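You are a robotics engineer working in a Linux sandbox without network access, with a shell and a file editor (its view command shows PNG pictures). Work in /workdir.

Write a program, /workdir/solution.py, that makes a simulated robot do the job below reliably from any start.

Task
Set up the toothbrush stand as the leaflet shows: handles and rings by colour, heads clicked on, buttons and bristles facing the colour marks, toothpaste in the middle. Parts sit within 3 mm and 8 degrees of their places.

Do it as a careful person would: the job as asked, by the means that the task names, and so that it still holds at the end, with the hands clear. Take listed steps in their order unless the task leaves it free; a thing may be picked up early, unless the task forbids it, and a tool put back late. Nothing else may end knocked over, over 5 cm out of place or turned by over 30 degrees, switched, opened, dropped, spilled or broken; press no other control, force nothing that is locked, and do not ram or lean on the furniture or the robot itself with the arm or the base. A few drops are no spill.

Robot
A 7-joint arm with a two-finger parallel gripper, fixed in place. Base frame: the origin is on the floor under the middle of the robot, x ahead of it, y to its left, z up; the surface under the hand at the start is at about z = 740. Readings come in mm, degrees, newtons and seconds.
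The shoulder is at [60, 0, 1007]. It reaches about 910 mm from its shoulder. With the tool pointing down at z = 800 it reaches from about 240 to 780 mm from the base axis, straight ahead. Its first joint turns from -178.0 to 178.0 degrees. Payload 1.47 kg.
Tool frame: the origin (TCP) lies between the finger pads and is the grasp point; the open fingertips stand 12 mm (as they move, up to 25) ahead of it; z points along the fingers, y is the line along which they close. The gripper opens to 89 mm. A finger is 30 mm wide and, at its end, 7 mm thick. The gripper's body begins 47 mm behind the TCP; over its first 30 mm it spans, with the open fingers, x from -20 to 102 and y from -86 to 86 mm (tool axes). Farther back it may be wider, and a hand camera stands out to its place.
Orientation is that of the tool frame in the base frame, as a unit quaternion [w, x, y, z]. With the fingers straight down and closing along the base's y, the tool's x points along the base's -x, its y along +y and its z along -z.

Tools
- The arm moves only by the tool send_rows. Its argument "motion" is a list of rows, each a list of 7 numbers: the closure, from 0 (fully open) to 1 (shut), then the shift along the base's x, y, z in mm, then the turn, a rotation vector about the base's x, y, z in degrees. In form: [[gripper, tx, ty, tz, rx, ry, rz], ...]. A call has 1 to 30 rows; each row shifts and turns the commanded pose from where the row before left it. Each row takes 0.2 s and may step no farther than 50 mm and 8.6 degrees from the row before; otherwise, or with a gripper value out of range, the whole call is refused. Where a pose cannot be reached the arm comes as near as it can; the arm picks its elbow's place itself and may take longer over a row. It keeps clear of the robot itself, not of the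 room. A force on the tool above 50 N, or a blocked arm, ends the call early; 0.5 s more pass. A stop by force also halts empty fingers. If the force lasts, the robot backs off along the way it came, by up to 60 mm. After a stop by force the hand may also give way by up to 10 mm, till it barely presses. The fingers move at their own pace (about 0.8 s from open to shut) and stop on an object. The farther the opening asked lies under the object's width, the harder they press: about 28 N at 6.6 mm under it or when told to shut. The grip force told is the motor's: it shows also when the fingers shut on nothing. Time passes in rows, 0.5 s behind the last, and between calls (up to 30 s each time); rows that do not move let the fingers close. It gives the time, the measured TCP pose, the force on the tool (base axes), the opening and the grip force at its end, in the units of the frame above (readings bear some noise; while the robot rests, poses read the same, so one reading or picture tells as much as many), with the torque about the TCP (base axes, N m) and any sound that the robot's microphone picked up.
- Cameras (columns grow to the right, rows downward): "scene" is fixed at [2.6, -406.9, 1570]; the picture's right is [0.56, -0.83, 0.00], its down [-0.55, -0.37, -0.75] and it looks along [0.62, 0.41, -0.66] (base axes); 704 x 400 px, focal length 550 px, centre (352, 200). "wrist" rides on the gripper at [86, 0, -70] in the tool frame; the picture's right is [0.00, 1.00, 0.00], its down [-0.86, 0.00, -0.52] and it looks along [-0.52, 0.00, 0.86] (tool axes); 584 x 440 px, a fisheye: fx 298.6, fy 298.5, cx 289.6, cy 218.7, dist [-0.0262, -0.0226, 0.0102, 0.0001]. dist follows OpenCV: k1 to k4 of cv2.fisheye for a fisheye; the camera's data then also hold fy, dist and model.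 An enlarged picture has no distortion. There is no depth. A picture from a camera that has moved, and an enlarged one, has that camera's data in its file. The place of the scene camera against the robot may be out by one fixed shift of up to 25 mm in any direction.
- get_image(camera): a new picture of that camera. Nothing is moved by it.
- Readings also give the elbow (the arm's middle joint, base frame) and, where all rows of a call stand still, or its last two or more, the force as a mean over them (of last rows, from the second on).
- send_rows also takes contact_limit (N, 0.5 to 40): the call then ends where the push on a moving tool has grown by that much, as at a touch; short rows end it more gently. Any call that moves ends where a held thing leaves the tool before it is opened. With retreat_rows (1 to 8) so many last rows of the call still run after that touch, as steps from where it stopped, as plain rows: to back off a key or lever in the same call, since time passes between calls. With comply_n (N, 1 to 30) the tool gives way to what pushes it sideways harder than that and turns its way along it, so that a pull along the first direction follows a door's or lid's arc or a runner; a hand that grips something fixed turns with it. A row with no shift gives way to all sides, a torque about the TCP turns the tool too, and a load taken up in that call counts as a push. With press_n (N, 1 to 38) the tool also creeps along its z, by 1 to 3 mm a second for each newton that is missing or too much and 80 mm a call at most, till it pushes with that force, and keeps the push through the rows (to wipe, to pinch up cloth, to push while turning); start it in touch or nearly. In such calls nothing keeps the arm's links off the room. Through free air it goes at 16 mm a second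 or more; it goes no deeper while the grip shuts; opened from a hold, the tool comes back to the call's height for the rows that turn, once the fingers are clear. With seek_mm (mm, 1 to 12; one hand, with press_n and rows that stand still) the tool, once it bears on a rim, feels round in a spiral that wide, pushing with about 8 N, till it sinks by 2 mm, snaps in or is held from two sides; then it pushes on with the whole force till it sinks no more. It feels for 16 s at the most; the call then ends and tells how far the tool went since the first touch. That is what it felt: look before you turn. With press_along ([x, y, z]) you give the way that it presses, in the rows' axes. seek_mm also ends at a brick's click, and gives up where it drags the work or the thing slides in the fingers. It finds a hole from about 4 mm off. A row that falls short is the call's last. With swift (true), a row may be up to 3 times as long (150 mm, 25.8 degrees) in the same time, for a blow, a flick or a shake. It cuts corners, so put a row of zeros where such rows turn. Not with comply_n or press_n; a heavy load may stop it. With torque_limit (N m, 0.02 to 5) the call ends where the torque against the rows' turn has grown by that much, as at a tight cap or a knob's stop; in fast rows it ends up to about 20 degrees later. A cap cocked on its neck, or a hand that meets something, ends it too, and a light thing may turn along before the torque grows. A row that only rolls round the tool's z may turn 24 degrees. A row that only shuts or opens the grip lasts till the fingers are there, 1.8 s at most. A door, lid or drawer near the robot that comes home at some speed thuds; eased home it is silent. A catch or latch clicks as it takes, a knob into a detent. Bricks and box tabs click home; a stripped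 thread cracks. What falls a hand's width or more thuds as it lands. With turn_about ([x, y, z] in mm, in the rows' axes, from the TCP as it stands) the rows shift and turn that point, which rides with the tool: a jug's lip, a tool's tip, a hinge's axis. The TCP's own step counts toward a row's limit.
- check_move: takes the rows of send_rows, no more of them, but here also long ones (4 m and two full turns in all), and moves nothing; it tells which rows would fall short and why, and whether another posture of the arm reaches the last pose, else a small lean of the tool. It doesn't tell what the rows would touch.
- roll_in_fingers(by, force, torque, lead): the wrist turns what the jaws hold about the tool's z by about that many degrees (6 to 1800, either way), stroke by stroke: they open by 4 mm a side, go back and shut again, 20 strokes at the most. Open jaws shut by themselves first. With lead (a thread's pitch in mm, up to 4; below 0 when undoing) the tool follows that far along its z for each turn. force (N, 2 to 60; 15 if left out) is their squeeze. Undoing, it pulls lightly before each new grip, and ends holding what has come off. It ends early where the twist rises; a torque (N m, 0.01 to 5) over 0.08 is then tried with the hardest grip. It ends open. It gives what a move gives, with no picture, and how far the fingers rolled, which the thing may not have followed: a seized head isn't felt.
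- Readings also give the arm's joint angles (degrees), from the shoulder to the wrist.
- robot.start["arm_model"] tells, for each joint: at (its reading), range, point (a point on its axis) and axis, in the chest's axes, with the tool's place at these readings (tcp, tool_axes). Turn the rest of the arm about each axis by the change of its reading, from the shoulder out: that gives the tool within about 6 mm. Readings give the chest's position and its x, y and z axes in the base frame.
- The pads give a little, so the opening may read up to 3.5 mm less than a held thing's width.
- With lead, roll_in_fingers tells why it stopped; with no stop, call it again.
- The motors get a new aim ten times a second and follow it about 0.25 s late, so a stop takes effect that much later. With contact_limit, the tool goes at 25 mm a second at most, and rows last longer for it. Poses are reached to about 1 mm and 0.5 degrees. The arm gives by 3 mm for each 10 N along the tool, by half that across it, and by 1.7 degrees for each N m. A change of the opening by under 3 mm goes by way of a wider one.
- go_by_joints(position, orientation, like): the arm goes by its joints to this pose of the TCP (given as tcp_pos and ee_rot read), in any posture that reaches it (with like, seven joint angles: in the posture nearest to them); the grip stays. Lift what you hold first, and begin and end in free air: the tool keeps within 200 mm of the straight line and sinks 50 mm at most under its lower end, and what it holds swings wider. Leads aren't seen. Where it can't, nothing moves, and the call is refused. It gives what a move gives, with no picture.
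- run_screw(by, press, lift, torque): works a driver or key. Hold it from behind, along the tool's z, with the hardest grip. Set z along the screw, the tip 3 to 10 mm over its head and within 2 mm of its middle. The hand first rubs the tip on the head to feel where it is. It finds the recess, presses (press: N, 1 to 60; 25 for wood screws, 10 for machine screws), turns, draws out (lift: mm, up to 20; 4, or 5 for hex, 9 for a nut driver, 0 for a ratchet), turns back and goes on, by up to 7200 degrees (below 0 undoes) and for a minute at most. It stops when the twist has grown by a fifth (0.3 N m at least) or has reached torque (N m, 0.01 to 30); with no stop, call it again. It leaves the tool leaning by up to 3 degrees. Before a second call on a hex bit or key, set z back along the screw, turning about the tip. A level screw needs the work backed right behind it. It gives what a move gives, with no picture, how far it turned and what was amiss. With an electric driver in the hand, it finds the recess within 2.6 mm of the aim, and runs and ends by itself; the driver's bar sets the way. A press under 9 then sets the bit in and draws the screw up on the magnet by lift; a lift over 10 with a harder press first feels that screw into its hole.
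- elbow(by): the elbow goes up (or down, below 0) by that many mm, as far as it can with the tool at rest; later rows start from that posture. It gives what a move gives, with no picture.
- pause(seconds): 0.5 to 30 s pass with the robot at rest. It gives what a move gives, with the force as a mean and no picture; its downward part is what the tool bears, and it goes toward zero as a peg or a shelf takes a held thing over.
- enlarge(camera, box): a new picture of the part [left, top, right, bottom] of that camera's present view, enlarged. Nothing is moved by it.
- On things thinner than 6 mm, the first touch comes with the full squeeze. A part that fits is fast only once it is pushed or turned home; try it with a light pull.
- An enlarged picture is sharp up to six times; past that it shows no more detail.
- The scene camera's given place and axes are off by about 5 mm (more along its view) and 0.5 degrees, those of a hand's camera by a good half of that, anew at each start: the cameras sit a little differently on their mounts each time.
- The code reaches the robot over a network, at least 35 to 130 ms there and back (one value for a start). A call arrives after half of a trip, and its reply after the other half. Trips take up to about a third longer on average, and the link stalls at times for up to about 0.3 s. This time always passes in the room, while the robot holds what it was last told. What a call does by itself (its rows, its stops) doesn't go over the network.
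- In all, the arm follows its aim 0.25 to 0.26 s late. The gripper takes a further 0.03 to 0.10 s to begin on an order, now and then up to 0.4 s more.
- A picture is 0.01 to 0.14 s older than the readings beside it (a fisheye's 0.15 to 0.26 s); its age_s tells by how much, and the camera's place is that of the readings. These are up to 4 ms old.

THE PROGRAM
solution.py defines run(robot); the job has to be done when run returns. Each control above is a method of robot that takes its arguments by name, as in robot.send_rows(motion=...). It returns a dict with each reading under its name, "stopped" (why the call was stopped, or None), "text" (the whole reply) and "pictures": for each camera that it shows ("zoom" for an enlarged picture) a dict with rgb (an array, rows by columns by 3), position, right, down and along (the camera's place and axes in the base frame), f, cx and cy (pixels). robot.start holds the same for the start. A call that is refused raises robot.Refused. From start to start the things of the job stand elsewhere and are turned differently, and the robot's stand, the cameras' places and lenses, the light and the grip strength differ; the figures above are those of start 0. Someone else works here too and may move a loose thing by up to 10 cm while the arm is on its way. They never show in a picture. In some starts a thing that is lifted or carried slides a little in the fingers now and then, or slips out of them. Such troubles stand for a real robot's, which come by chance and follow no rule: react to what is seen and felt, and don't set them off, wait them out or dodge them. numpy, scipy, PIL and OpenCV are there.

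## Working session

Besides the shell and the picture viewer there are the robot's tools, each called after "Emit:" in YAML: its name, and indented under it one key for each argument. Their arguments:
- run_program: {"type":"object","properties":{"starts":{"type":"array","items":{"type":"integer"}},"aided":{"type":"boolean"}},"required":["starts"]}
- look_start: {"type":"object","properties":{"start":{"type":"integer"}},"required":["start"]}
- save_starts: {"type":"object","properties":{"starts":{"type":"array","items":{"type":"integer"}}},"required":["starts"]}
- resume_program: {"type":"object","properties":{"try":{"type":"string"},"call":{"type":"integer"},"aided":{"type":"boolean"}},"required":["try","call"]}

Start 0 reads:
clock: 0.0
tcp_pos: [408.2, 223.2, 1057.4]
ee_rot: [0.0, 0.0, 1.0, 0.0]
force: [-0.4, 0.4, 0.3]
wrist_torque: [0.0, 0.01, 0.0]
opening: 89.0
grasp_force: 0.2
joint angles: [52.0, -13.4, -17.1, 115.5, -4.0, 77.4, -143.8]
elbow: [59.2, -26.7, 1306.8]
chest position: [-0.0, -0.0, 1006.9]
chest axes: [[1.0, 0.0004, 0.0], [-0.0004, 1.0, 0.0], [0.0, 0.0, 1.0]]
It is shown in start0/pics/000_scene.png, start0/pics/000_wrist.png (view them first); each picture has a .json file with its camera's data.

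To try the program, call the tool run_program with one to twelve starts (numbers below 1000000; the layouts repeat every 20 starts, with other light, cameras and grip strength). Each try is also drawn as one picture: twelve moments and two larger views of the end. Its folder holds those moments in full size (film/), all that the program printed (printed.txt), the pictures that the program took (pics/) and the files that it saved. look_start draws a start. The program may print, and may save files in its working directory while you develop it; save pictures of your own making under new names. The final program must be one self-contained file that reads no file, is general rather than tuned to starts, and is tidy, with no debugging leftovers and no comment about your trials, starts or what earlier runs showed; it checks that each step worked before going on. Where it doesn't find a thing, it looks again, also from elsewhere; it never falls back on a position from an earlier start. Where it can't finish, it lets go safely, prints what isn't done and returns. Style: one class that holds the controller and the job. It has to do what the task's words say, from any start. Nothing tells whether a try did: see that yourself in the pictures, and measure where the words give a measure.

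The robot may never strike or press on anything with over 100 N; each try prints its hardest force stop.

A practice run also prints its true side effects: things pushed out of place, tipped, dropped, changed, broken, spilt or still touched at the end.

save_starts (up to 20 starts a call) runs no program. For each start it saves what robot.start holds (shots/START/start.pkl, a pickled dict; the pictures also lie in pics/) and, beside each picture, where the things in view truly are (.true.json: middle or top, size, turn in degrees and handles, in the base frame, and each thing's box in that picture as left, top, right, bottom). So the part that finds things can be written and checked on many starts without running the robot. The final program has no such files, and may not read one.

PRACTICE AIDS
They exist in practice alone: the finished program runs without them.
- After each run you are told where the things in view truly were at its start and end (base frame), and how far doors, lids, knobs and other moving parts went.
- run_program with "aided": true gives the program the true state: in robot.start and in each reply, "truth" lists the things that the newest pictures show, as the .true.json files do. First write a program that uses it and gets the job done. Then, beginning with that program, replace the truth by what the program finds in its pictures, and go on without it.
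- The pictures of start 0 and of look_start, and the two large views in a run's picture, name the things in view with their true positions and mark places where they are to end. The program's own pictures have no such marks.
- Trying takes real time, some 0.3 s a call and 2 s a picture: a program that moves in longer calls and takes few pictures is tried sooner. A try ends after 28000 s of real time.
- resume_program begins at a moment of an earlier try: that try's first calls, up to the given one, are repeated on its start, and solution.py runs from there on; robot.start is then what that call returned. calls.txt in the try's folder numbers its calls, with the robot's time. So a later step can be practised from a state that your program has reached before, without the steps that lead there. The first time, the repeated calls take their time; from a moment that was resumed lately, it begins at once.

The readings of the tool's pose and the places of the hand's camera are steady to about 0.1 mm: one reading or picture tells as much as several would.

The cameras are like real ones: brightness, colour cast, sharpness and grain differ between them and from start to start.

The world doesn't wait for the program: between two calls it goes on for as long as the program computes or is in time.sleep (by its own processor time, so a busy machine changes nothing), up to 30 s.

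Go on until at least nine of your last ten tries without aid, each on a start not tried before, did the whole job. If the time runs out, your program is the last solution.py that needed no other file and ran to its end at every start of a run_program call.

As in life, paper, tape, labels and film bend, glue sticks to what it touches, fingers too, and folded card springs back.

```bash
cd /workdir; ls -laR . | head -50; cat start0/pics/*.json; nproc; free -g; python3 -c "import cv2, numpy, scipy; print(cv2.__version__, numpy.__version__, scipy.__version__)"
```

```text
.:
total 16
drwxr-xr-x  4 agent agent 4096 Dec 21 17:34 .
drwxr-xr-x 22 root  root  4096 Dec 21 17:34 ..
drwxr-xr-x  2 agent agent 4096 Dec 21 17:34 pics
drwxr-xr-x  3 agent agent 4096 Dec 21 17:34 start0

./pics:
total 8
drwxr-xr-x 2 agent agent 4096 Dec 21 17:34 .
drwxr-xr-x 4 agent agent 4096 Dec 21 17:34 ..

./start0:
total 12
drwxr-xr-x 3 agent agent 4096 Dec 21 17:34 .
drwxr-xr-x 4 agent agent 4096 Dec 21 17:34 ..
drwxr-xr-x 2 agent agent 4096 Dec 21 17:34 pics

./start0/pics:
total 676
drwxr-xr-x 2 agent agent   4096 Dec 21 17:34 .
drwxr-xr-x 3 agent agent   4096 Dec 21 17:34 ..
-rw-r--r-- 1 agent agent    194 Jan  1  1970 000_scene.json
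-rw-r--r-- 1 agent agent 365393 Jan  1  1970 000_scene.png
-rw-r--r-- 1 agent agent    270 Jan  1  1970 000_wrist.json
-rw-r--r-- 1 agent agent 306410 Jan  1  1970 000_wrist.png
{"position": [2.6, -406.9, 1570.0], "right": [0.5551, -0.8318, 0.0], "down": [-0.5525, -0.3687, -0.7476], "along": [0.6219, 0.415, -0.6642], "f": 549.5, "cx": 352.0, "cy": 200.0, "age_s": 0.099}{"position": [321.4, 223.5, 1126.9], "right": [-0.0008, 1.0, 0.0014], "down": [0.8559, 0.0001, 0.5172], "along": [0.5172, 0.0017, -0.8559], "f": 298.6, "cx": 289.6, "cy": 218.7, "fy": 298.5, "dist": [-0.0262, -0.0226, 0.0102, 0.0001], "model": "fisheye", "age_s": 0.238}2
               total        used        free      shared  buff/cache   available
Mem:               3           0           3           0           0           3
Swap:              0           0           0
4.12.0 2.3.5 1.16.1
```

View /workdir/start0/pics/000_scene.png

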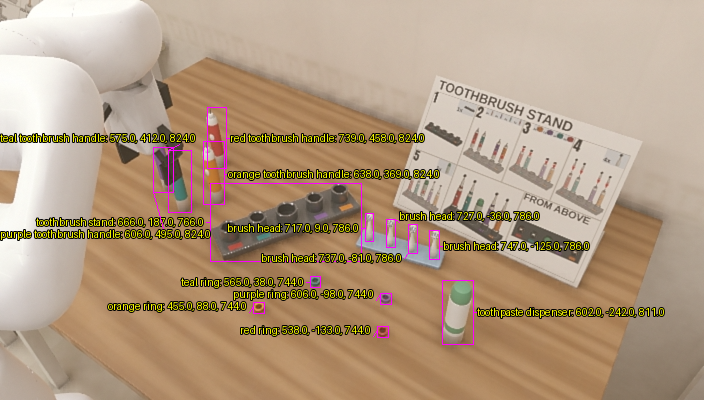

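View /workdir/start0/pics/000_wrist.png

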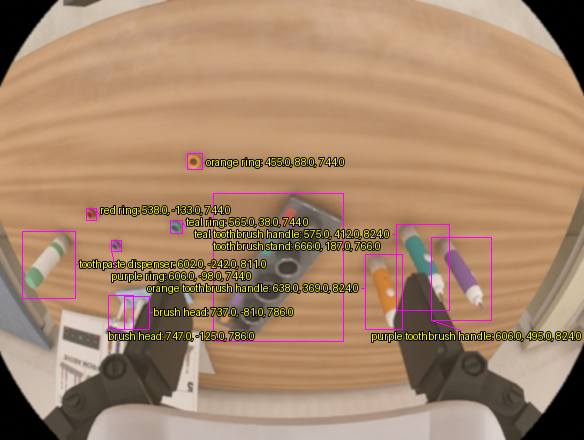

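Emit:
save_starts:
  starts: [0,1,2,3,4,5,6,7,8,9,10,11,12,13,14,15,16,17,18,19]

```text
shots/0: start.pkl, pics/000_scene.true.json, pics/000_wrist.true.json
shots/1: start.pkl, pics/000_scene.true.json, pics/000_wrist.true.json
shots/2: start.pkl, pics/000_scene.true.json, pics/000_wrist.true.json
shots/3: start.pkl, pics/000_scene.true.json, pics/000_wrist.true.json
shots/4: start.pkl, pics/000_scene.true.json, pics/000_wrist.true.json
shots/5: start.pkl, pics/000_scene.true.json, pics/000_wrist.true.json
shots/6: start.pkl, pics/000_scene.true.json, pics/000_wrist.true.json
shots/7: start.pkl, pics/000_scene.true.json, pics/000_wrist.true.json
shots/8: start.pkl, pics/000_scene.true.json, pics/000_wrist.true.json
shots/9: start.pkl, pics/000_scene.true.json, pics/000_wrist.true.json
shots/10: start.pkl, pics/000_scene.true.json, pics/000_wrist.true.json
shots/11: start.pkl, pics/000_scene.true.json, pics/000_wrist.true.json
shots/12: start.pkl, pics/000_scene.true.json, pics/000_wrist.true.json
shots/13: start.pkl, pics/000_scene.true.json, pics/000_wrist.true.json
shots/14: start.pkl, pics/000_scene.true.json, pics/000_wrist.true.json
shots/15: start.pkl, pics/000_scene.true.json, pics/000_wrist.true.json
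shots/16: start.pkl, pics/000_scene.true.json, pics/000_wrist.true.json
shots/17: start.pkl, pics/000_scene.true.json, pics/000_wrist.true.json
shots/18: start.pkl, pics/000_scene.true.json, pics/000_wrist.true.json
shots/19: start.pkl, pics/000_scene.true.json, pics/000_wrist.true.json
```

```bash
cd /workdir; ls -R shots/0; cat shots/0/pics/000_scene.true.json; echo; python3 -c "
import pickle
d=pickle.load(open('shots/0/start.pkl','rb'))
for k,v in d.items():
    if k=='pictures':
        for c,p in v.items():
            print(c,{a:(b if a!='rgb' else b.shape) for a,b in p.items()})
    else: print(k,repr(v))
"
```

```text
shots/0:
pics
start.pkl

shots/0/pics:
000_scene.json
000_scene.png
000_scene.true.json
000_wrist.json
000_wrist.png
000_wrist.true.json
{"time_s": 0.0, "things": [{"name": "toothbrush stand", "centre": [666.0, 187.0, 766.0], "size": [320.0, 90.0, 52.0], "yaw": -29.0, "tilt": 0, "foot_top_z": [740.0, 792.0], "box": [210, 183, 361, 261]}, {"name": "toothpaste dispenser", "centre": [602.0, -242.0, 811.0], "size": [36.0, 36.0, 142.0], "yaw": 50.0, "tilt": 0, "foot_top_z": [740.0, 882.0], "box": [442, 280, 473, 344]}, {"name": "red toothbrush handle", "centre": [739.0, 458.0, 824.0], "size": [27.0, 27.0, 168.0], "yaw": -73.0, "tilt": 0, "foot_top_z": [740.0, 907.0], "box": [207, 107, 226, 168]}, {"name": "red ring", "centre": [538.0, -133.0, 744.0], "size": [20.0, 20.0, 9.0], "yaw": 160.0, "tilt": 0, "foot_top_z": [740.0, 749.0], "box": [377, 326, 388, 337]}, {"name": "teal toothbrush handle", "centre": [575.0, 412.0, 824.0], "size": [27.0, 27.0, 168.0], "yaw": -91.0, "tilt": 0, "foot_top_z": [740.0, 907.0], "box": [168, 150, 191, 212]}, {"name": "teal ring", "centre": [565.0, 38.0, 744.0], "size": [20.0, 20.0, 9.0], "yaw": 109.0, "tilt": 0, "foot_top_z":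 [740.0, 749.0], "box": [310, 276, 320, 287]}, {"name": "purple toothbrush handle", "centre": [606.0, 495.0, 824.0], "size": [27.0, 27.0, 168.0], "yaw": -146.0, "tilt": 0, "foot_top_z": [740.0, 907.0], "box": [153, 147, 173, 192]}, {"name": "purple ring", "centre": [606.0, -98.0, 744.0], "size": [20.0, 20.0, 9.0], "yaw": 86.0, "tilt": 0, "foot_top_z": [740.0, 749.0], "box": [380, 293, 391, 304]}, {"name": "orange toothbrush handle", "centre": [638.0, 369.0, 824.0], "size": [27.0, 27.0, 168.0], "yaw": -89.0, "tilt": 0, "foot_top_z": [740.0, 907.0], "box": [203, 141, 224, 204]}, {"name": "orange ring", "centre": [455.0, 88.0, 744.0], "size": [20.0, 20.0, 9.0], "yaw": 97.0, "tilt": 0, "foot_top_z": [740.0, 749.0], "box": [253, 302, 264, 313]}, {"name": "brush head", "centre": [717.0, 9.0, 786.0], "size": [14.0, 18.0, 72.0], "yaw": -78.0, "tilt": 0, "foot_top_z": [750.0, 822.0], "box": [365, 213, 373, 241]}, {"name": "brush head", "centre": [727.0, -36.0, 786.0], "size": [14.0, 18.0, 72.0], "yaw": -78.0, "tilt": 0, "foot_top_z": [750.0, 822.0], "box": [386, 219, 395, 247]}, {"name": "brush head", "centre": [737.0, -81.0, 786.0], "size": [14.0, 18.0, 72.0], "yaw": -78.0, "tilt": 0, "foot_top_z": [750.0, 822.0], "box": [408, 224, 417, 253]}, {"name": "brush head", "centre": [747.0, -125.0, 786.0], "size": [14.0, 18.0, 72.0], "yaw": -78.0, "tilt": 0, "foot_top_z": [750.0, 822.0], "box": [429, 230, 439, 259]}]}
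stopped None
text 'clock: 0.0\ntcp_pos: [408.2, 223.2, 1057.4]\nee_rot: [0.0, 0.0, 1.0, 0.0]\nforce: [-0.4, 0.4, 0.3]\nwrist_torque: [0.0, 0.01, 0.0]\nopening: 89.0\ngrasp_force: 0.2\njoint angles: [52.0, -13.4, -17.1, 115.5, -4.0, 77.4, -143.8]\nelbow: [59.2, -26.7, 1306.8]\nchest position: [-0.0, -0.0, 1006.9]\nchest axes: [[1.0, 0.0004, 0.0], [-0.0004, 1.0, 0.0], [0.0, 0.0, 1.0]]'
clock 0.0
tcp_pos [408.2, 223.2, 1057.4]
ee_rot [0.0, 0.0, 1.0, 0.0]
force [-0.4, 0.4, 0.3]
wrist_torque [0.0, 0.01, 0.0]
opening 89.0
grasp_force 0.2
joint angles [52.0, -13.4, -17.1, 115.5, -4.0, 77.4, -143.8]
elbow [59.2, -26.7, 1306.8]
chest position [-0.0, -0.0, 1006.9]
chest axes [[1.0, 0.0004, 0.0], [-0.0004, 1.0, 0.0], [0.0, 0.0, 1.0]]
scene {'position': array([   2.6, -406.9, 1570. ]), 'right': array([ 0.5551, -0.8318,  0.    ]), 'down': array([-0.5525, -0.3687, -0.7476]), 'along': array([ 0.6219,  0.415 , -0.6642]), 'f': 549.5, 'cx': 352.0, 'cy': 200.0, 'age_s': 0.099, 'rgb': (400, 704, 3)}
wrist {'position': array([ 321.4,  223.5, 1126.9]), 'right': array([-8.0e-04,  1.0e+00,  1.4e-03]), 'down': array([8.559e-01, 1.000e-04, 5.172e-01]), 'along': array([ 0.5172,  0.0017, -0.8559]), 'f': 298.6, 'cx': 289.6, 'cy': 218.7, 'fy': 298.5, 'dist': array([-0.0262, -0.0226,  0.0102,  0.0001]), 'model': 'fisheye', 'age_s': 0.238, 'rgb': (440, 584, 3)}
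arm_model {'at': [51.98, -13.44, -17.14, 115.53, -4.03, 77.36, -143.85], 'range': [[-175.0, 175.0], [-116.0, 118.0], [-175.0, 175.0], [-3.0, 181.0], [-175.0, 175.0], [-95.0, 178.0], [-175.0, 175.0]], 'point': [[60.0, 0.0, 0.0], [60.0, 0.0, 0.0], [18.1, -53.7, 285.0], [60.3, -24.7, 296.6], [347.0, 178.1, 297.2], [347.0, 178.1, 297.2], [408.3, 222.9, 200.2]], 'axis': [[0.0, 0.0, 1.0], [-0.7878, 0.6159, 0.0], [-0.1432, -0.1831, 0.9726], [-0.5763, 0.8143, 0.0685], [0.7877, 0.5759, -0.2187], [-0.5902, 0.8073, -0.0001], [0.0002, 0.0, -1.0]], 'slides': [False, False, False, False, False, False, False], 'tcp': [408.4, 222.9, 50.4], 'tool_axes': [[-1.0, -0.0004, -0.0002], [-0.0004, 1.0, 0.0], [0.0002, 0.0, -1.0]]}
```

View /workdir/shots/0/pics/000_scene.png

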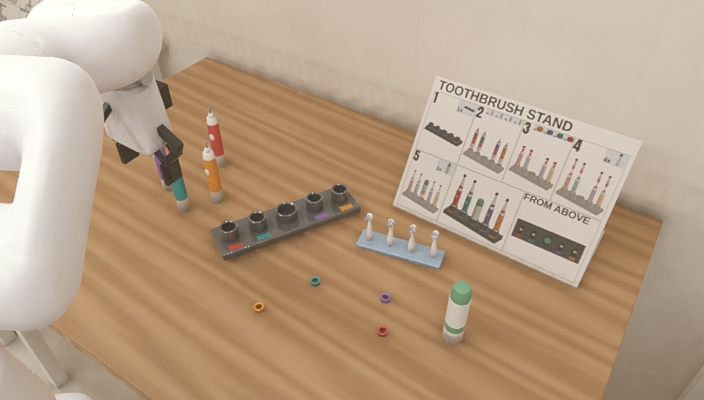

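```bash
cd /workdir; mkdir -p dev view; cat > dev/mont.py <<'E'
import sys, cv2, numpy as np
def mont(files, out, cols, scale=1.0):
    ims=[cv2.imread(f) if isinstance(f,str) else f for f in files]
    if scale!=1: ims=[cv2.resize(i,None,fx=scale,fy=scale,interpolation=cv2.INTER_AREA if scale<1 else cv2.INTER_CUBIC) for i in ims]
    h=max(i.shape[0] for i in ims); w=max(i.shape[1] for i in ims)
    rows=(len(ims)+cols-1)//cols
    M=np.zeros((rows*h,cols*w,3),np.uint8)
    for k,i in enumerate(ims):
        M[k//cols*h:k//cols*h+i.shape[0],k%cols*w:k%cols*w+i.shape[1]]=i
    cv2.imwrite(out,M)
if __name__=='__main__':
    mont(sys.argv[4:],sys.argv[1],int(sys.argv[2]),float(sys.argv[3]))
E
python3 dev/mont.py view/a.png 3 0.9 $(for i in 1 2 3 4 5 6 7 8 9; do echo shots/$i/pics/000_scene.png; done)
python3 dev/mont.py view/b.png 3 0.9 $(for i in 10 11 12 13 14 15 16 17 18 19; do echo shots/$i/pics/000_scene.png; done)
python3 - <<'E'
import json,pickle,numpy as np
for s in range(20):
    d=pickle.load(open(f'shots/{s}/start.pkl','rb'))
    T={}
    for c in('scene','wrist'):
        for t in json.load(open(f'shots/{s}/pics/000_{c}.true.json'))['things']:
            T[(t['name'],tuple(t['centre']))]=t
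    print(s,d['tcp_pos'],d['ee_rot'],d['pictures']['scene']['position'],d['pictures']['scene']['f'],d['chest position'])
    print('   ','; '.join(f"{t['name'].replace('toothbrush ','').replace('toothpaste ','')} {int(t['centre'][0])},{int(t['centre'][1])},{int(t['foot_top_z'][0])}/{int(t['yaw'])}" for t in T.values()))
    print('   ',set((t['name'].split()[-1],tuple(t['size'])) for t in T.values()))
E
cat > solution.py <<'E'
import numpy as np
from PIL import Image
def run(robot):
    for i,b in enumerate([[390,70,520,170],[510,90,645,220],[390,140,520,250],[480,170,620,290],[205,175,365,265],[350,200,450,275],[180,100,240,215],[240,265,400,345]]):
        r=robot.enlarge(camera='scene',box=b)
        p=r['pictures']['zoom']
        print({k:(v if k!='rgb' else v.shape) for k,v in p.items()})
        print(r['text'])
E
```

```text
0 [408.2, 223.2, 1057.4] [0.0, 0.0, 1.0, 0.0] [   2.6 -406.9 1570. ] 549.5 [-0.0, -0.0, 1006.9]
    stand 666,187,740/-29; dispenser 602,-242,740/50; red handle 739,458,740/-73; red ring 538,-133,740/160; teal handle 575,412,740/-91; teal ring 565,38,740/109; purple handle 606,495,740/-146; purple ring 606,-98,740/86; orange handle 638,369,740/-89; orange ring 455,88,740/97; brush head 717,9,750/-78; brush head 727,-36,750/-78; brush head 737,-81,750/-78; brush head 747,-125,750/-78
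    {('dispenser', (36.0, 36.0, 142.0)), ('stand', (320.0, 90.0, 52.0)), ('ring', (20.0, 20.0, 9.0)), ('head', (14.0, 18.0, 72.0)), ('handle', (27.0, 27.0, 168.0))}
1 [466.4, 13.1, 1044.9] [0.0, 0.0, 1.0, 0.0] [ 155.3  771.  1521.7] 549.5 [0.1, -0.1, 1007.1]
    stand 739,102,740/-73; dispenser 811,-263,740/148; red handle 694,489,740/-49; red ring 446,-139,740/-121; teal handle 592,276,740/-97; teal ring 495,27,740/-66; purple handle 704,418,740/-149; purple ring 437,-85,740/-171; orange handle 648,315,740/-56; orange ring 615,56,740/-41; brush head 661,-142,750/-99; brush head 653,-187,750/-99; brush head 646,-233,750/-99; brush head 639,-278,750/-99; brush head rack 651,-210,740/-99
    {('dispenser', (36.0, 36.0, 142.0)), ('stand', (320.0, 90.0, 52.0)), ('rack', (180.0, 50.0, 22.0)), ('ring', (20.0, 20.0, 9.0)), ('head', (14.0, 18.0, 72.0)), ('handle', (27.0, 27.0, 168.0))}
2 [455.5, 193.9, 1003.6] [0.0, 0.0, 1.0, 0.0] [ 233.4 -632.1 1551.5] 548.7 [-0.0, -0.1, 1007.0]
    stand 602,97,740/-2; dispenser 534,-37,740/151; red handle 499,344,740/-73; red ring 592,-248,740/87; teal handle 484,207,740/-111; teal ring 465,-15,740/41; purple handle 612,386,740/-104; purple ring 409,-78,740/-103; orange handle 808,155,740/-107; orange ring 607,-59,740/-168; brush head 695,-192,750/-61; brush head 717,-233,750/-61; brush head 739,-273,750/-61; brush head 761,-313,750/-61
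    {('dispenser', (36.0, 36.0, 142.0)), ('stand', (320.0, 90.0, 52.0)), ('ring', (20.0, 20.0, 9.0)), ('head', (14.0, 18.0, 72.0)), ('handle', (27.0, 27.0, 168.0))}
3 [439.8, 175.9, 1005.1] [0.0, 0.0, 1.0, 0.0] [ 180.1 -871.9 1847.7] 549.5 [-0.1, 0.1, 1007.1]
    stand 744,28,740/-153; dispenser 731,-140,740/-158; red handle 578,261,740/-64; red ring 477,-345,740/-149; teal handle 500,143,740/-101; teal ring 621,-201,740/-100; purple handle 579,187,740/-133; purple ring 551,-219,740/61; orange handle 701,222,740/-85; orange ring 526,-163,740/-52; brush head 653,-261,750/-107; brush head 639,-305,750/-107; brush head 626,-349,750/-107; brush head 612,-393,750/-107
    {('dispenser', (36.0, 36.0, 142.0)), ('stand', (320.0, 90.0, 52.0)), ('ring', (20.0, 20.0, 9.0)), ('head', (14.0, 18.0, 72.0)), ('handle', (27.0, 27.0, 168.0))}
4 [426.5, 115.9, 1001.0] [0.0, 0.0, 1.0, 0.0] [ 180.8 -909.9 1388.7] 513.2 [-0.1, -0.1, 1006.8]
    stand 651,-54,740/-18; dispenser 537,-211,740/137; red handle 723,113,740/-56; red ring 484,-422,740/-101; teal handle 524,94,740/-129; teal ring 735,-318,740/69; purple handle 846,195,740/-139; purple ring 432,-316,740/-26; orange handle 712,177,740/-58; orange ring 602,-237,740/91; brush head 618,-330,750/-86; brush head 621,-376,750/-86; brush head 623,-422,750/-86; brush head 626,-468,750/-86
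    {('dispenser', (36.0, 36.0, 142.0)), ('stand', (320.0, 90.0, 52.0)), ('ring', (20.0, 20.0, 9.0)), ('head', (14.0, 18.0, 72.0)), ('handle', (27.0, 27.0, 168.0))}
5 [319.3, -276.6, 1075.5] [0.0, 0.0, 1.0, 0.0] [ 436.2 -465.4 1598.6] 417.1 [0.1, -0.0, 1006.9]
    stand 742,113,740/-77; dispenser 530,-127,740/-123; red handle 580,403,740/-47; red ring 509,-248,740/8; teal handle 478,260,740/-99; teal ring 480,29,740/12; purple handle 597,346,740/-114; purple ring 447,-110,740/58; orange handle 664,327,740/-106; orange ring 552,67,740/-83; brush head 773,-147,750/-115; brush head 753,-189,750/-115; brush head 734,-230,750/-115; brush head 714,-272,750/-115
    {('dispenser', (36.0, 36.0, 142.0)), ('stand', (320.0, 90.0, 52.0)), ('ring', (20.0, 20.0, 9.0)), ('head', (14.0, 18.0, 72.0)), ('handle', (27.0, 27.0, 168.0))}
6 [457.7, -70.9, 1054.3] [0.0, -0.001, 1.0, 0.0] [ 185.9  747.6 1369.6] 549.5 [-0.2, 0.1, 1007.0]
    stand 717,96,740/-121; dispenser 574,-164,740/1; red handle 604,422,740/-109; red ring 592,-276,740/6; teal handle 531,368,740/-70; teal ring 512,-59,740/31; purple handle 615,352,740/-84; purple ring 473,-111,740/144; orange handle 718,378,740/-42; orange ring 566,-105,740/106; brush head 685,-107,750/-94; brush head 682,-153,750/-94; brush head 679,-199,750/-94; brush head 676,-244,750/-94; brush head rack 682,-176,740/-94
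    {('dispenser', (36.0, 36.0, 142.0)), ('stand', (320.0, 90.0, 52.0)), ('rack', (180.0, 50.0, 22.0)), ('ring', (20.0, 20.0, 9.0)), ('head', (14.0, 18.0, 72.0)), ('handle', (27.0, 27.0, 168.0))}
7 [466.3, 259.7, 1002.0] [0.0, 0.0, 1.0, 0.0] [ 311.9 -502.9 1653. ] 439.7 [0.1, -0.0, 1007.1]
    stand 679,72,740/177; dispenser 804,-105,740/71; red handle 546,350,740/-56; red ring 543,-299,740/15; teal handle 566,275,740/-82; teal ring 566,-155,740/-157; purple handle 605,335,740/-107; purple ring 595,-215,740/111; orange handle 767,224,740/-56; orange ring 523,-59,740/-173; brush head 659,-92,750/-72; brush head 673,-136,750/-72; brush head 687,-180,750/-72; brush head 701,-223,750/-72
    {('dispenser', (36.0, 36.0, 142.0)), ('stand', (320.0, 90.0, 52.0)), ('ring', (20.0, 20.0, 9.0)), ('head', (14.0, 18.0, 72.0)), ('handle', (27.0, 27.0, 168.0))}
8 [418.3, -237.9, 1066.2] [0.0, -0.002, 1.0, 0.0] [  35.3  407.8 1564.8] 549.5 [0.1, -0.0, 1006.9]
    stand 693,56,740/-40; dispenser 724,-131,740/35; red handle 640,287,740/-101; red ring 391,-227,740/-46; teal handle 483,185,740/-127; teal ring 670,-141,740/-102; purple handle 606,238,740/-111; purple ring 505,-238,740/15; orange handle 775,263,740/-105; orange ring 603,-139,740/97; brush head 651,-249,750/-97; brush head 645,-295,750/-97; brush head 639,-340,750/-97; brush head 633,-386,750/-97; brush head rack 644,-318,740/-97
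    {('dispenser', (36.0, 36.0, 142.0)), ('stand', (320.0, 90.0, 52.0)), ('rack', (180.0, 50.0, 22.0)), ('ring', (20.0, 20.0, 9.0)), ('head', (14.0, 18.0, 72.0)), ('handle', (27.0, 27.0, 168.0))}
9 [394.5, 170.2, 1035.4] [0.001, -0.001, 1.0, 0.0] [ 424.4 -942.4 1406.8] 507.7 [0.1, 0.0, 1006.8]
    stand 698,-33,740/110; dispenser 746,-475,740/143; red handle 728,176,740/-79; red ring 501,-393,740/-97; teal handle 469,142,740/-105; teal ring 555,-202,740/-44; purple handle 600,278,740/-123; purple ring 512,-246,740/102; orange handle 657,172,740/-43; orange ring 538,-98,740/-159; brush head 674,-290,750/-91; brush head 674,-336,750/-91; brush head 673,-382,750/-91; brush head 672,-428,750/-91
    {('dispenser', (36.0, 36.0, 142.0)), ('stand', (320.0, 90.0, 52.0)), ('ring', (20.0, 20.0, 9.0)), ('head', (14.0, 18.0, 72.0)), ('handle', (27.0, 27.0, 168.0))}
10 [388.0, -13.7, 1082.9] [0.0, 0.0, 1.0, 0.0] [ 382.2 -718.9 1494. ] 443.1 [0.1, -0.0, 1007.1]
    stand 749,78,740/-159; dispenser 684,-398,740/-141; red handle 615,360,740/-54; red ring 654,-92,740/148; teal handle 491,235,740/-142; teal ring 538,-79,740/-97; purple handle 811,294,740/-113; purple ring 559,-161,740/-90; orange handle 748,272,740/-65; orange ring 523,48,740/-81; brush head 717,-125,750/-93; brush head 715,-171,750/-93; brush head 713,-217,750/-93; brush head 711,-263,750/-93
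    {('dispenser', (36.0, 36.0, 142.0)), ('stand', (320.0, 90.0, 52.0)), ('ring', (20.0, 20.0, 9.0)), ('head', (14.0, 18.0, 72.0)), ('handle', (27.0, 27.0, 168.0))}
11 [458.3, 243.3, 1028.2] [0.0, 0.0, 1.0, 0.0] [ 132.6 -689.5 1426.6] 501.8 [0.1, -0.0, 1007.2]
    stand 752,35,740/87; dispenser 620,-134,740/-50; red handle 524,340,740/-95; red ring 484,-313,740/97; teal handle 633,147,740/-90; teal ring 520,-26,740/91; purple handle 598,336,740/-103; purple ring 446,-194,740/77; orange handle 607,98,740/-87; orange ring 501,-216,740/154; brush head 699,-250,750/-111; brush head 682,-293,750/-111; brush head 666,-336,750/-111; brush head 650,-379,750/-111
    {('dispenser', (36.0, 36.0, 142.0)), ('stand', (320.0, 90.0, 52.0)), ('ring', (20.0, 20.0, 9.0)), ('head', (14.0, 18.0, 72.0)), ('handle', (27.0, 27.0, 168.0))}
12 [241.2, -296.1, 1074.1] [0.0, 0.0, 1.0, 0.0] [  273.5 -1059.3  1856.1] 549.5 [0.0, -0.0, 1006.9]
    stand 661,3,740/179; dispenser 770,-297,740/86; red handle 733,136,740/-63; red ring 583,-437,740/-41; teal handle 551,185,740/-90; teal ring 551,-289,740/-43; purple handle 701,225,740/-126; purple ring 588,-247,740/164; orange handle 631,163,740/-112; orange ring 659,-133,740/-117; brush head 649,-281,750/-70; brush head 665,-324,750/-70; brush head 681,-367,750/-70; brush head 697,-410,750/-70
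    {('dispenser', (36.0, 36.0, 142.0)), ('stand', (320.0, 90.0, 52.0)), ('ring', (20.0, 20.0, 9.0)), ('head', (14.0, 18.0, 72.0)), ('handle', (27.0, 27.0, 168.0))}
13 [458.6, -63.9, 1011.5] [0.0, -0.001, 1.0, 0.0] [ 428.6 -817.6 1556.6] 482.1 [0.2, -0.1, 1007.2]
    stand 693,-2,740/76; dispenser 758,-281,740/-65; red handle 731,261,740/-48; red ring 514,-236,740/84; teal handle 471,188,740/-103; teal ring 564,-57,740/80; purple handle 652,287,740/-135; purple ring 537,-134,740/88; orange handle 571,191,740/-98; orange ring 459,19,740/-119; brush head 605,-247,750/-73; brush head 618,-291,750/-73; brush head 632,-335,750/-73; brush head 645,-379,750/-73; brush head rack 627,-312,740/-73
    {('dispenser', (36.0, 36.0, 142.0)), ('stand', (320.0, 90.0, 52.0)), ('rack', (180.0, 50.0, 22.0)), ('ring', (20.0, 20.0, 9.0)), ('head', (14.0, 18.0, 72.0)), ('handle', (27.0, 27.0, 168.0))}
14 [416.1, 30.6, 1072.1] [0.0, 0.0, 1.0, 0.0] [ 288.9 -854.8 1397.4] 549.5 [0.1, 0.0, 1007.1]
    stand 716,85,740/173; dispenser 444,-203,740/-27; red handle 620,428,740/-39; red ring 511,-276,740/156; teal handle 488,226,740/-71; teal ring 599,-35,740/-68; purple handle 619,340,740/-139; purple ring 615,-195,740/13; orange handle 670,283,740/-88; orange ring 651,-80,740/-86; brush head 722,-198,750/-83; brush head 727,-244,750/-83; brush head 733,-290,750/-83; brush head 739,-335,750/-83
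    {('dispenser', (36.0, 36.0, 142.0)), ('stand', (320.0, 90.0, 52.0)), ('ring', (20.0, 20.0, 9.0)), ('head', (14.0, 18.0, 72.0)), ('handle', (27.0, 27.0, 168.0))}
15 [391.0, 247.5, 1066.0] [0.0, 0.0, 1.0, 0.0] [-1.2000e+00 -1.1272e+03  1.5630e+03] 549.5 [0.2, -0.1, 1007.0]
    stand 727,-7,740/-12; dispenser 496,-399,740/74; red handle 725,238,740/-65; red ring 475,-239,740/160; teal handle 503,141,740/-141; teal ring 481,-19,740/155; purple handle 854,299,740/-127; purple ring 506,-193,740/-76; orange handle 609,227,740/-101; orange ring 579,-128,740/-127; brush head 729,-171,750/-118; brush head 707,-211,750/-118; brush head 686,-252,750/-118; brush head 665,-293,750/-118
    {('dispenser', (36.0, 36.0, 142.0)), ('stand', (320.0, 90.0, 52.0)), ('ring', (20.0, 20.0, 9.0)), ('head', (14.0, 18.0, 72.0)), ('handle', (27.0, 27.0, 168.0))}
16 [452.9, -96.1, 994.4] [0.0, -0.001, 1.0, 0.0] [ 264.2  416.8 1645.7] 423.4 [0.0, 0.1, 1007.0]
    stand 698,45,740/49; dispenser 488,-258,740/-104; red handle 586,322,740/-40; teal handle 475,215,740/-144; teal ring 607,-189,740/163; purple handle 642,303,740/-81; purple ring 545,-198,740/121; orange handle 767,233,740/-87; orange ring 472,-137,740/76; brush head 666,-221,750/-89; brush head 667,-267,750/-89; brush head 668,-313,750/-89; brush head 669,-359,750/-89; brush head rack 669,-290,740/-89
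    {('dispenser', (36.0, 36.0, 142.0)), ('stand', (320.0, 90.0, 52.0)), ('rack', (180.0, 50.0, 22.0)), ('ring', (20.0, 20.0, 9.0)), ('head', (14.0, 18.0, 72.0)), ('handle', (27.0, 27.0, 168.0))}
17 [423.7, -129.4, 1067.8] [0.0, 0.0, 1.0, 0.0] [ 284.3  696.5 1464.9] 497.2 [0.0, -0.0, 1007.2]
    stand 648,47,740/-164; dispenser 860,-17,740/-135; red handle 599,372,740/-67; red ring 675,-336,740/107; teal handle 564,251,740/-132; teal ring 537,-95,740/7; purple handle 833,288,740/-126; purple ring 567,-323,740/164; orange handle 756,271,740/-112; orange ring 497,-143,740/-82; brush head 649,-139,750/-78; brush head 659,-184,750/-78; brush head 669,-229,750/-78; brush head 678,-274,750/-78; brush head rack 665,-206,740/-78
    {('dispenser', (36.0, 36.0, 142.0)), ('stand', (320.0, 90.0, 52.0)), ('rack', (180.0, 50.0, 22.0)), ('ring', (20.0, 20.0, 9.0)), ('head', (14.0, 18.0, 72.0)), ('handle', (27.0, 27.0, 168.0))}
18 [435.0, 73.3, 1039.3] [0.0, 0.0, 1.0, 0.0] [ 287.9 -717.  1486.5] 476.8 [-0.1, -0.1, 1006.9]
    stand 755,-51,740/85; dispenser 765,-291,740/38; red handle 587,245,740/-90; red ring 459,-222,740/-146; teal handle 571,80,740/-97; teal ring 486,-159,740/164; purple handle 736,256,740/-90; purple ring 486,-304,740/177; orange handle 681,233,740/-44; orange ring 511,38,740/169; brush head 603,-189,750/-79; brush head 612,-234,750/-79; brush head 620,-279,750/-79; brush head 629,-324,750/-79
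    {('dispenser', (36.0, 36.0, 142.0)), ('stand', (320.0, 90.0, 52.0)), ('ring', (20.0, 20.0, 9.0)), ('head', (14.0, 18.0, 72.0)), ('handle', (27.0, 27.0, 168.0))}
19 [403.8, 102.5, 1036.0] [0.0, 0.0, 1.0, 0.0] [ 138.2 -641.9 1519.2] 516.5 [0.1, -0.1, 1007.0]
    stand 722,3,740/-89; dispenser 624,24,740/-131; red handle 618,223,740/-78; red ring 404,-222,740/92; teal handle 552,122,740/-116; teal ring 528,-217,740/-12; purple handle 624,303,740/-128; purple ring 636,-156,740/-22; orange handle 624,159,740/-73; orange ring 489,16,740/-172; brush head 699,-202,750/-87; brush head 701,-248,750/-87; brush head 703,-294,750/-87; brush head 705,-340,750/-87
    {('dispenser', (36.0, 36.0, 142.0)), ('stand', (320.0, 90.0, 52.0)), ('ring', (20.0, 20.0, 9.0)), ('head', (14.0, 18.0, 72.0)), ('handle', (27.0, 27.0, 168.0))}
```

Emit:
run_program:
  starts: [0]

```text
start 0: the program ran to its end; ended at 1 s after 8 calls; force stops 0; side effects: none; picture: runs/002_start0/film.png
truly, at the start (base frame, mm): toothbrush stand middle [666.0, 187.0, 766.0], turned -29.0 degrees; toothpaste dispenser middle [602.0, -242.0, 811.0], turned 50.0 degrees; red toothbrush handle middle [739.0, 458.0, 824.0], turned -73.0 degrees; red ring middle [538.0, -133.0, 744.0], turned 160.0 degrees; teal toothbrush handle middle [575.0, 412.0, 824.0], turned -91.0 degrees; teal ring middle [565.0, 38.0, 744.0], turned 109.0 degrees; purple toothbrush handle middle [606.0, 495.0, 824.0], turned -146.0 degrees; purple ring middle [606.0, -98.0, 744.0], turned 86.0 degrees; orange toothbrush handle middle [638.0, 369.0, 824.0], turned -89.0 degrees; orange ring middle [455.0, 88.0, 744.0], turned 97.0 degrees; brush head middle [717.0, 9.0, 786.0], turned -78.0 degrees;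 brush head middle [727.0, -36.0, 786.0], turned -78.0 degrees; brush head middle [737.0, -81.0, 786.0], turned -78.0 degrees; brush head middle [747.0, -125.0, 786.0], turned -78.0 degrees
truly, at the end (base frame, mm): toothbrush stand middle [666.0, 187.0, 766.0], turned -29.0 degrees; toothpaste dispenser middle [602.0, -242.0, 811.0], turned 50.0 degrees; red toothbrush handle middle [739.0, 458.0, 824.0], turned -73.0 degrees; red ring middle [538.0, -133.0, 744.0], turned 160.0 degrees; teal toothbrush handle middle [575.0, 412.0, 824.0], turned -91.0 degrees; teal ring middle [565.0, 38.0, 744.0], turned 109.0 degrees; purple toothbrush handle middle [606.0, 495.0, 824.0], turned -146.0 degrees; purple ring middle [606.0, -98.0, 744.0], turned 86.0 degrees; orange toothbrush handle middle [638.0, 369.0, 824.0], turned -89.0 degrees; orange ring middle [455.0, 88.0, 744.0], turned 97.0 degrees; brush head middle [717.0, 9.0, 786.0], turned -78.0 degrees; brush head middle [727.0, -36.0, 786.0], turned -78.0 degrees; brush head middle [737.0, -81.0, 786.0], turned -78.0 degrees; brush head middle [747.0, -125.0, 786.0], turned -78.0 degrees
{'position': array([   2.6, -406.9, 1570. ]), 'right': array([ 0.5551, -0.8318,  0.    ]), 'down': array([-0.5525, -0.3687, -0.7476]), 'along': array([ 0.6219,  0.415 , -0.6642]), 'f': 2198.0, 'cx': -60.0, 'cy': 520.0, 'age_s': 0.086, 'rgb': (400, 704, 3)}
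4.00 times; it has an f, cx and cy of its own
{'position': array([   2.6, -406.9, 1570. ]), 'right': array([ 0.5551, -0.8318,  0.    ]), 'down': array([-0.5525, -0.3687, -0.7476]), 'along': array([ 0.6219,  0.415 , -0.6642]), 'f': 1690.8, 'cx': -341.8, 'cy': 338.5, 'age_s': 0.036, 'rgb': (400, 704, 3)}
3.08 times; it has an f, cx and cy of its own
{'position': array([   2.6, -406.9, 1570. ]), 'right': array([ 0.5551, -0.8318,  0.    ]), 'down': array([-0.5525, -0.3687, -0.7476]), 'along': array([ 0.6219,  0.415 , -0.6642]), 'f': 1998.2, 'cx': -22.5, 'cy': 218.2, 'age_s': 0.073, 'rgb': (400, 704, 3)}
3.64 times; it has an f, cx and cy of its own
{'position': array([   2.6, -406.9, 1570. ]), 'right': array([ 0.5551, -0.8318,  0.    ]), 'down': array([-0.5525, -0.3687, -0.7476]), 'along': array([ 0.6219,  0.415 , -0.6642]), 'f': 1831.7, 'cx': -308.0, 'cy': 100.0, 'age_s': 0.09, 'rgb': (400, 704, 3)}
3.33 times; it has an f, cx and cy of its own
{'position': array([   2.6, -406.9, 1570. ]), 'right': array([ 0.5551, -0.8318,  0.    ]), 'down': array([-0.5525, -0.3687, -0.7476]), 'along': array([ 0.6219,  0.415 , -0.6642]), 'f': 2417.8, 'cx': 646.8, 'cy': 112.0, 'age_s': 0.097, 'rgb': (400, 704, 3)}
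4.40 times; it has an f, cx and cy of its own
{'position': array([   2.6, -406.9, 1570. ]), 'right': array([ 0.5551, -0.8318,  0.    ]), 'down': array([-0.5525, -0.3687, -0.7476]), 'along': array([ 0.6219,  0.415 , -0.6642]), 'f': 2930.6, 'cx': 96.0, 'cy': 0.0, 'age_s': 0.047, 'rgb': (400, 704, 3)}
5.33 times; it has an f, cx and cy of its own
{'position': array([   2.6, -406.9, 1570. ]), 'right': array([ 0.5551, -0.8318,  0.    ]), 'down': array([-0.5525, -0.3687, -0.7476]), 'along': array([ 0.6219,  0.415 , -0.6642]), 'f': 1911.3, 'cx': 845.9, 'cy': 347.8, 'age_s': 0.054, 'rgb': (400, 704, 3)}
3.48 times; it has an f, cx and cy of its own
{'position': array([   2.6, -406.9, 1570. ]), 'right': array([ 0.5551, -0.8318,  0.    ]), 'down': array([-0.5525, -0.3687, -0.7476]), 'along': array([ 0.6219,  0.415 , -0.6642]), 'f': 2417.8, 'cx': 492.8, 'cy': -262.0, 'age_s': 0.061, 'rgb': (400, 704, 3)}
4.40 times; it has an f, cx and cy of its own
```

View /workdir/view/a.png

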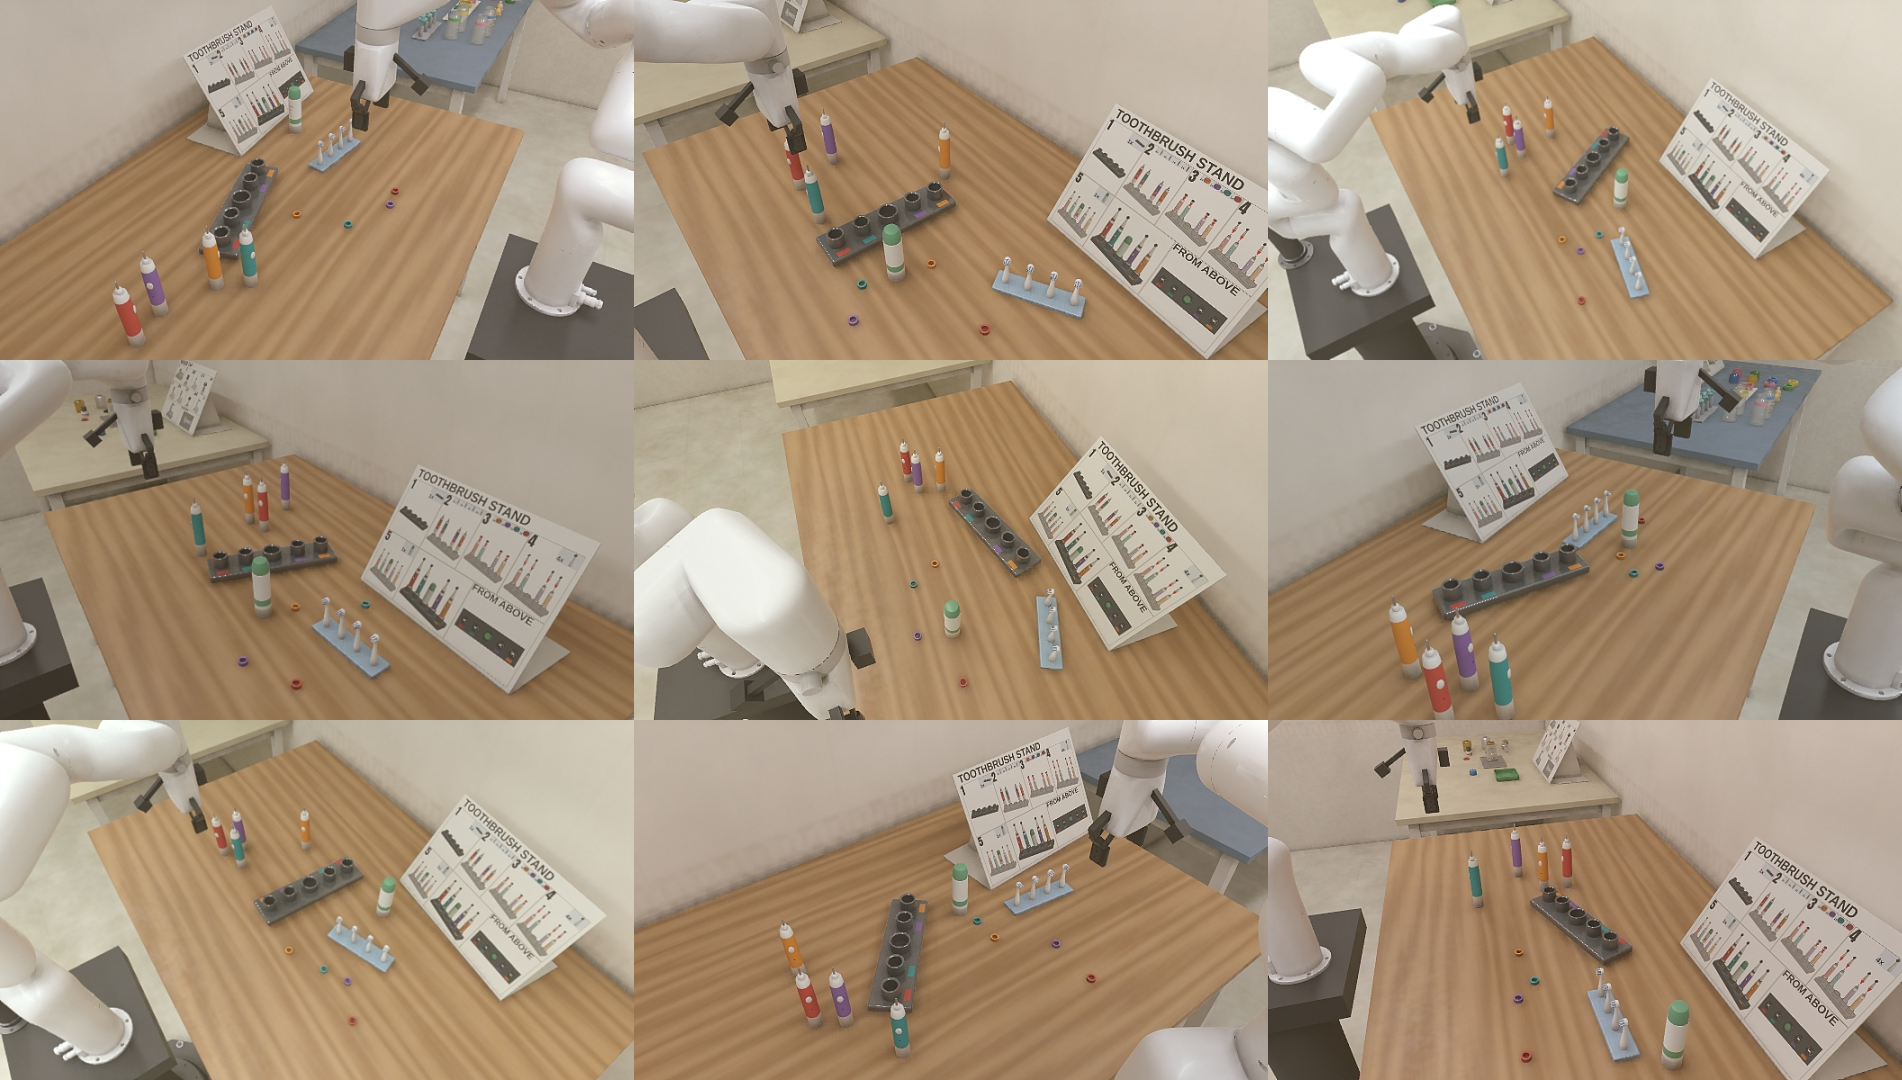

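View /workdir/view/b.png

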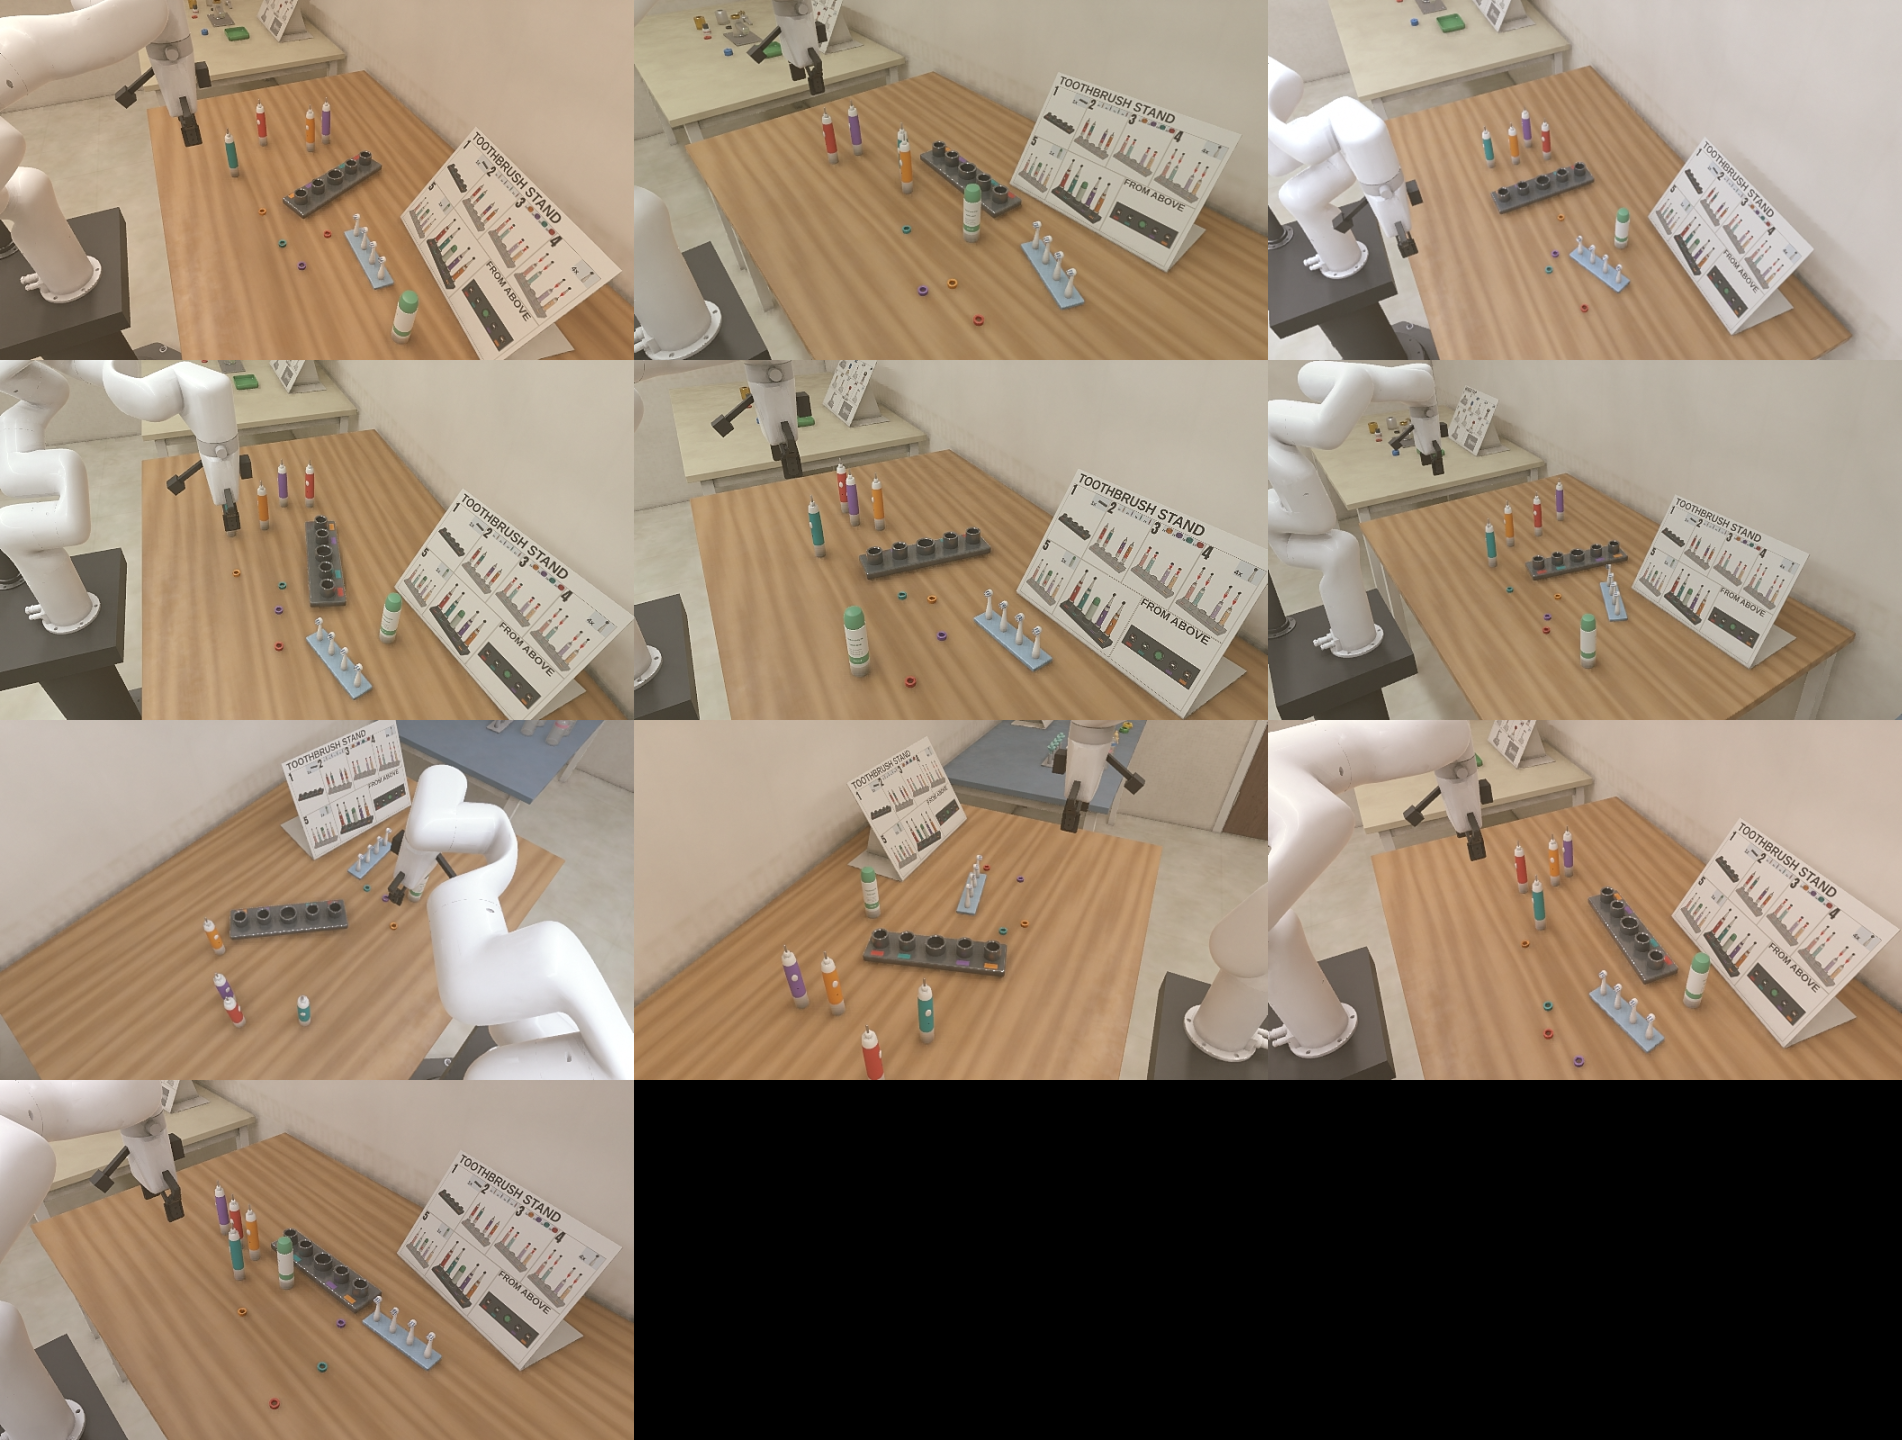

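```bash
cd /workdir; ls -R runs/002_start0; python3 dev/mont.py view/a.png 2 1 runs/002_start0/pics/*zoom*.png
```

```text
runs/002_start0:
calls.txt
film
film.png
pics
printed.txt
solution.py

runs/002_start0/film:
00_0s.png
01_0s.png
02_0s.png
03_0s.png
04_0s.png
05_0s.png
06_1s.png
07_1s.png
08_1s.png
09_1s.png
10_1s.png
11_1s.png

runs/002_start0/pics:
000_scene.json
000_scene.png
000_wrist.json
000_wrist.png
001_zoom.json
001_zoom.png
002_zoom.json
002_zoom.png
003_zoom.json
003_zoom.png
004_zoom.json
004_zoom.png
005_zoom.json
005_zoom.png
006_zoom.json
006_zoom.png
007_zoom.json
007_zoom.png
008_zoom.json
008_zoom.png
```

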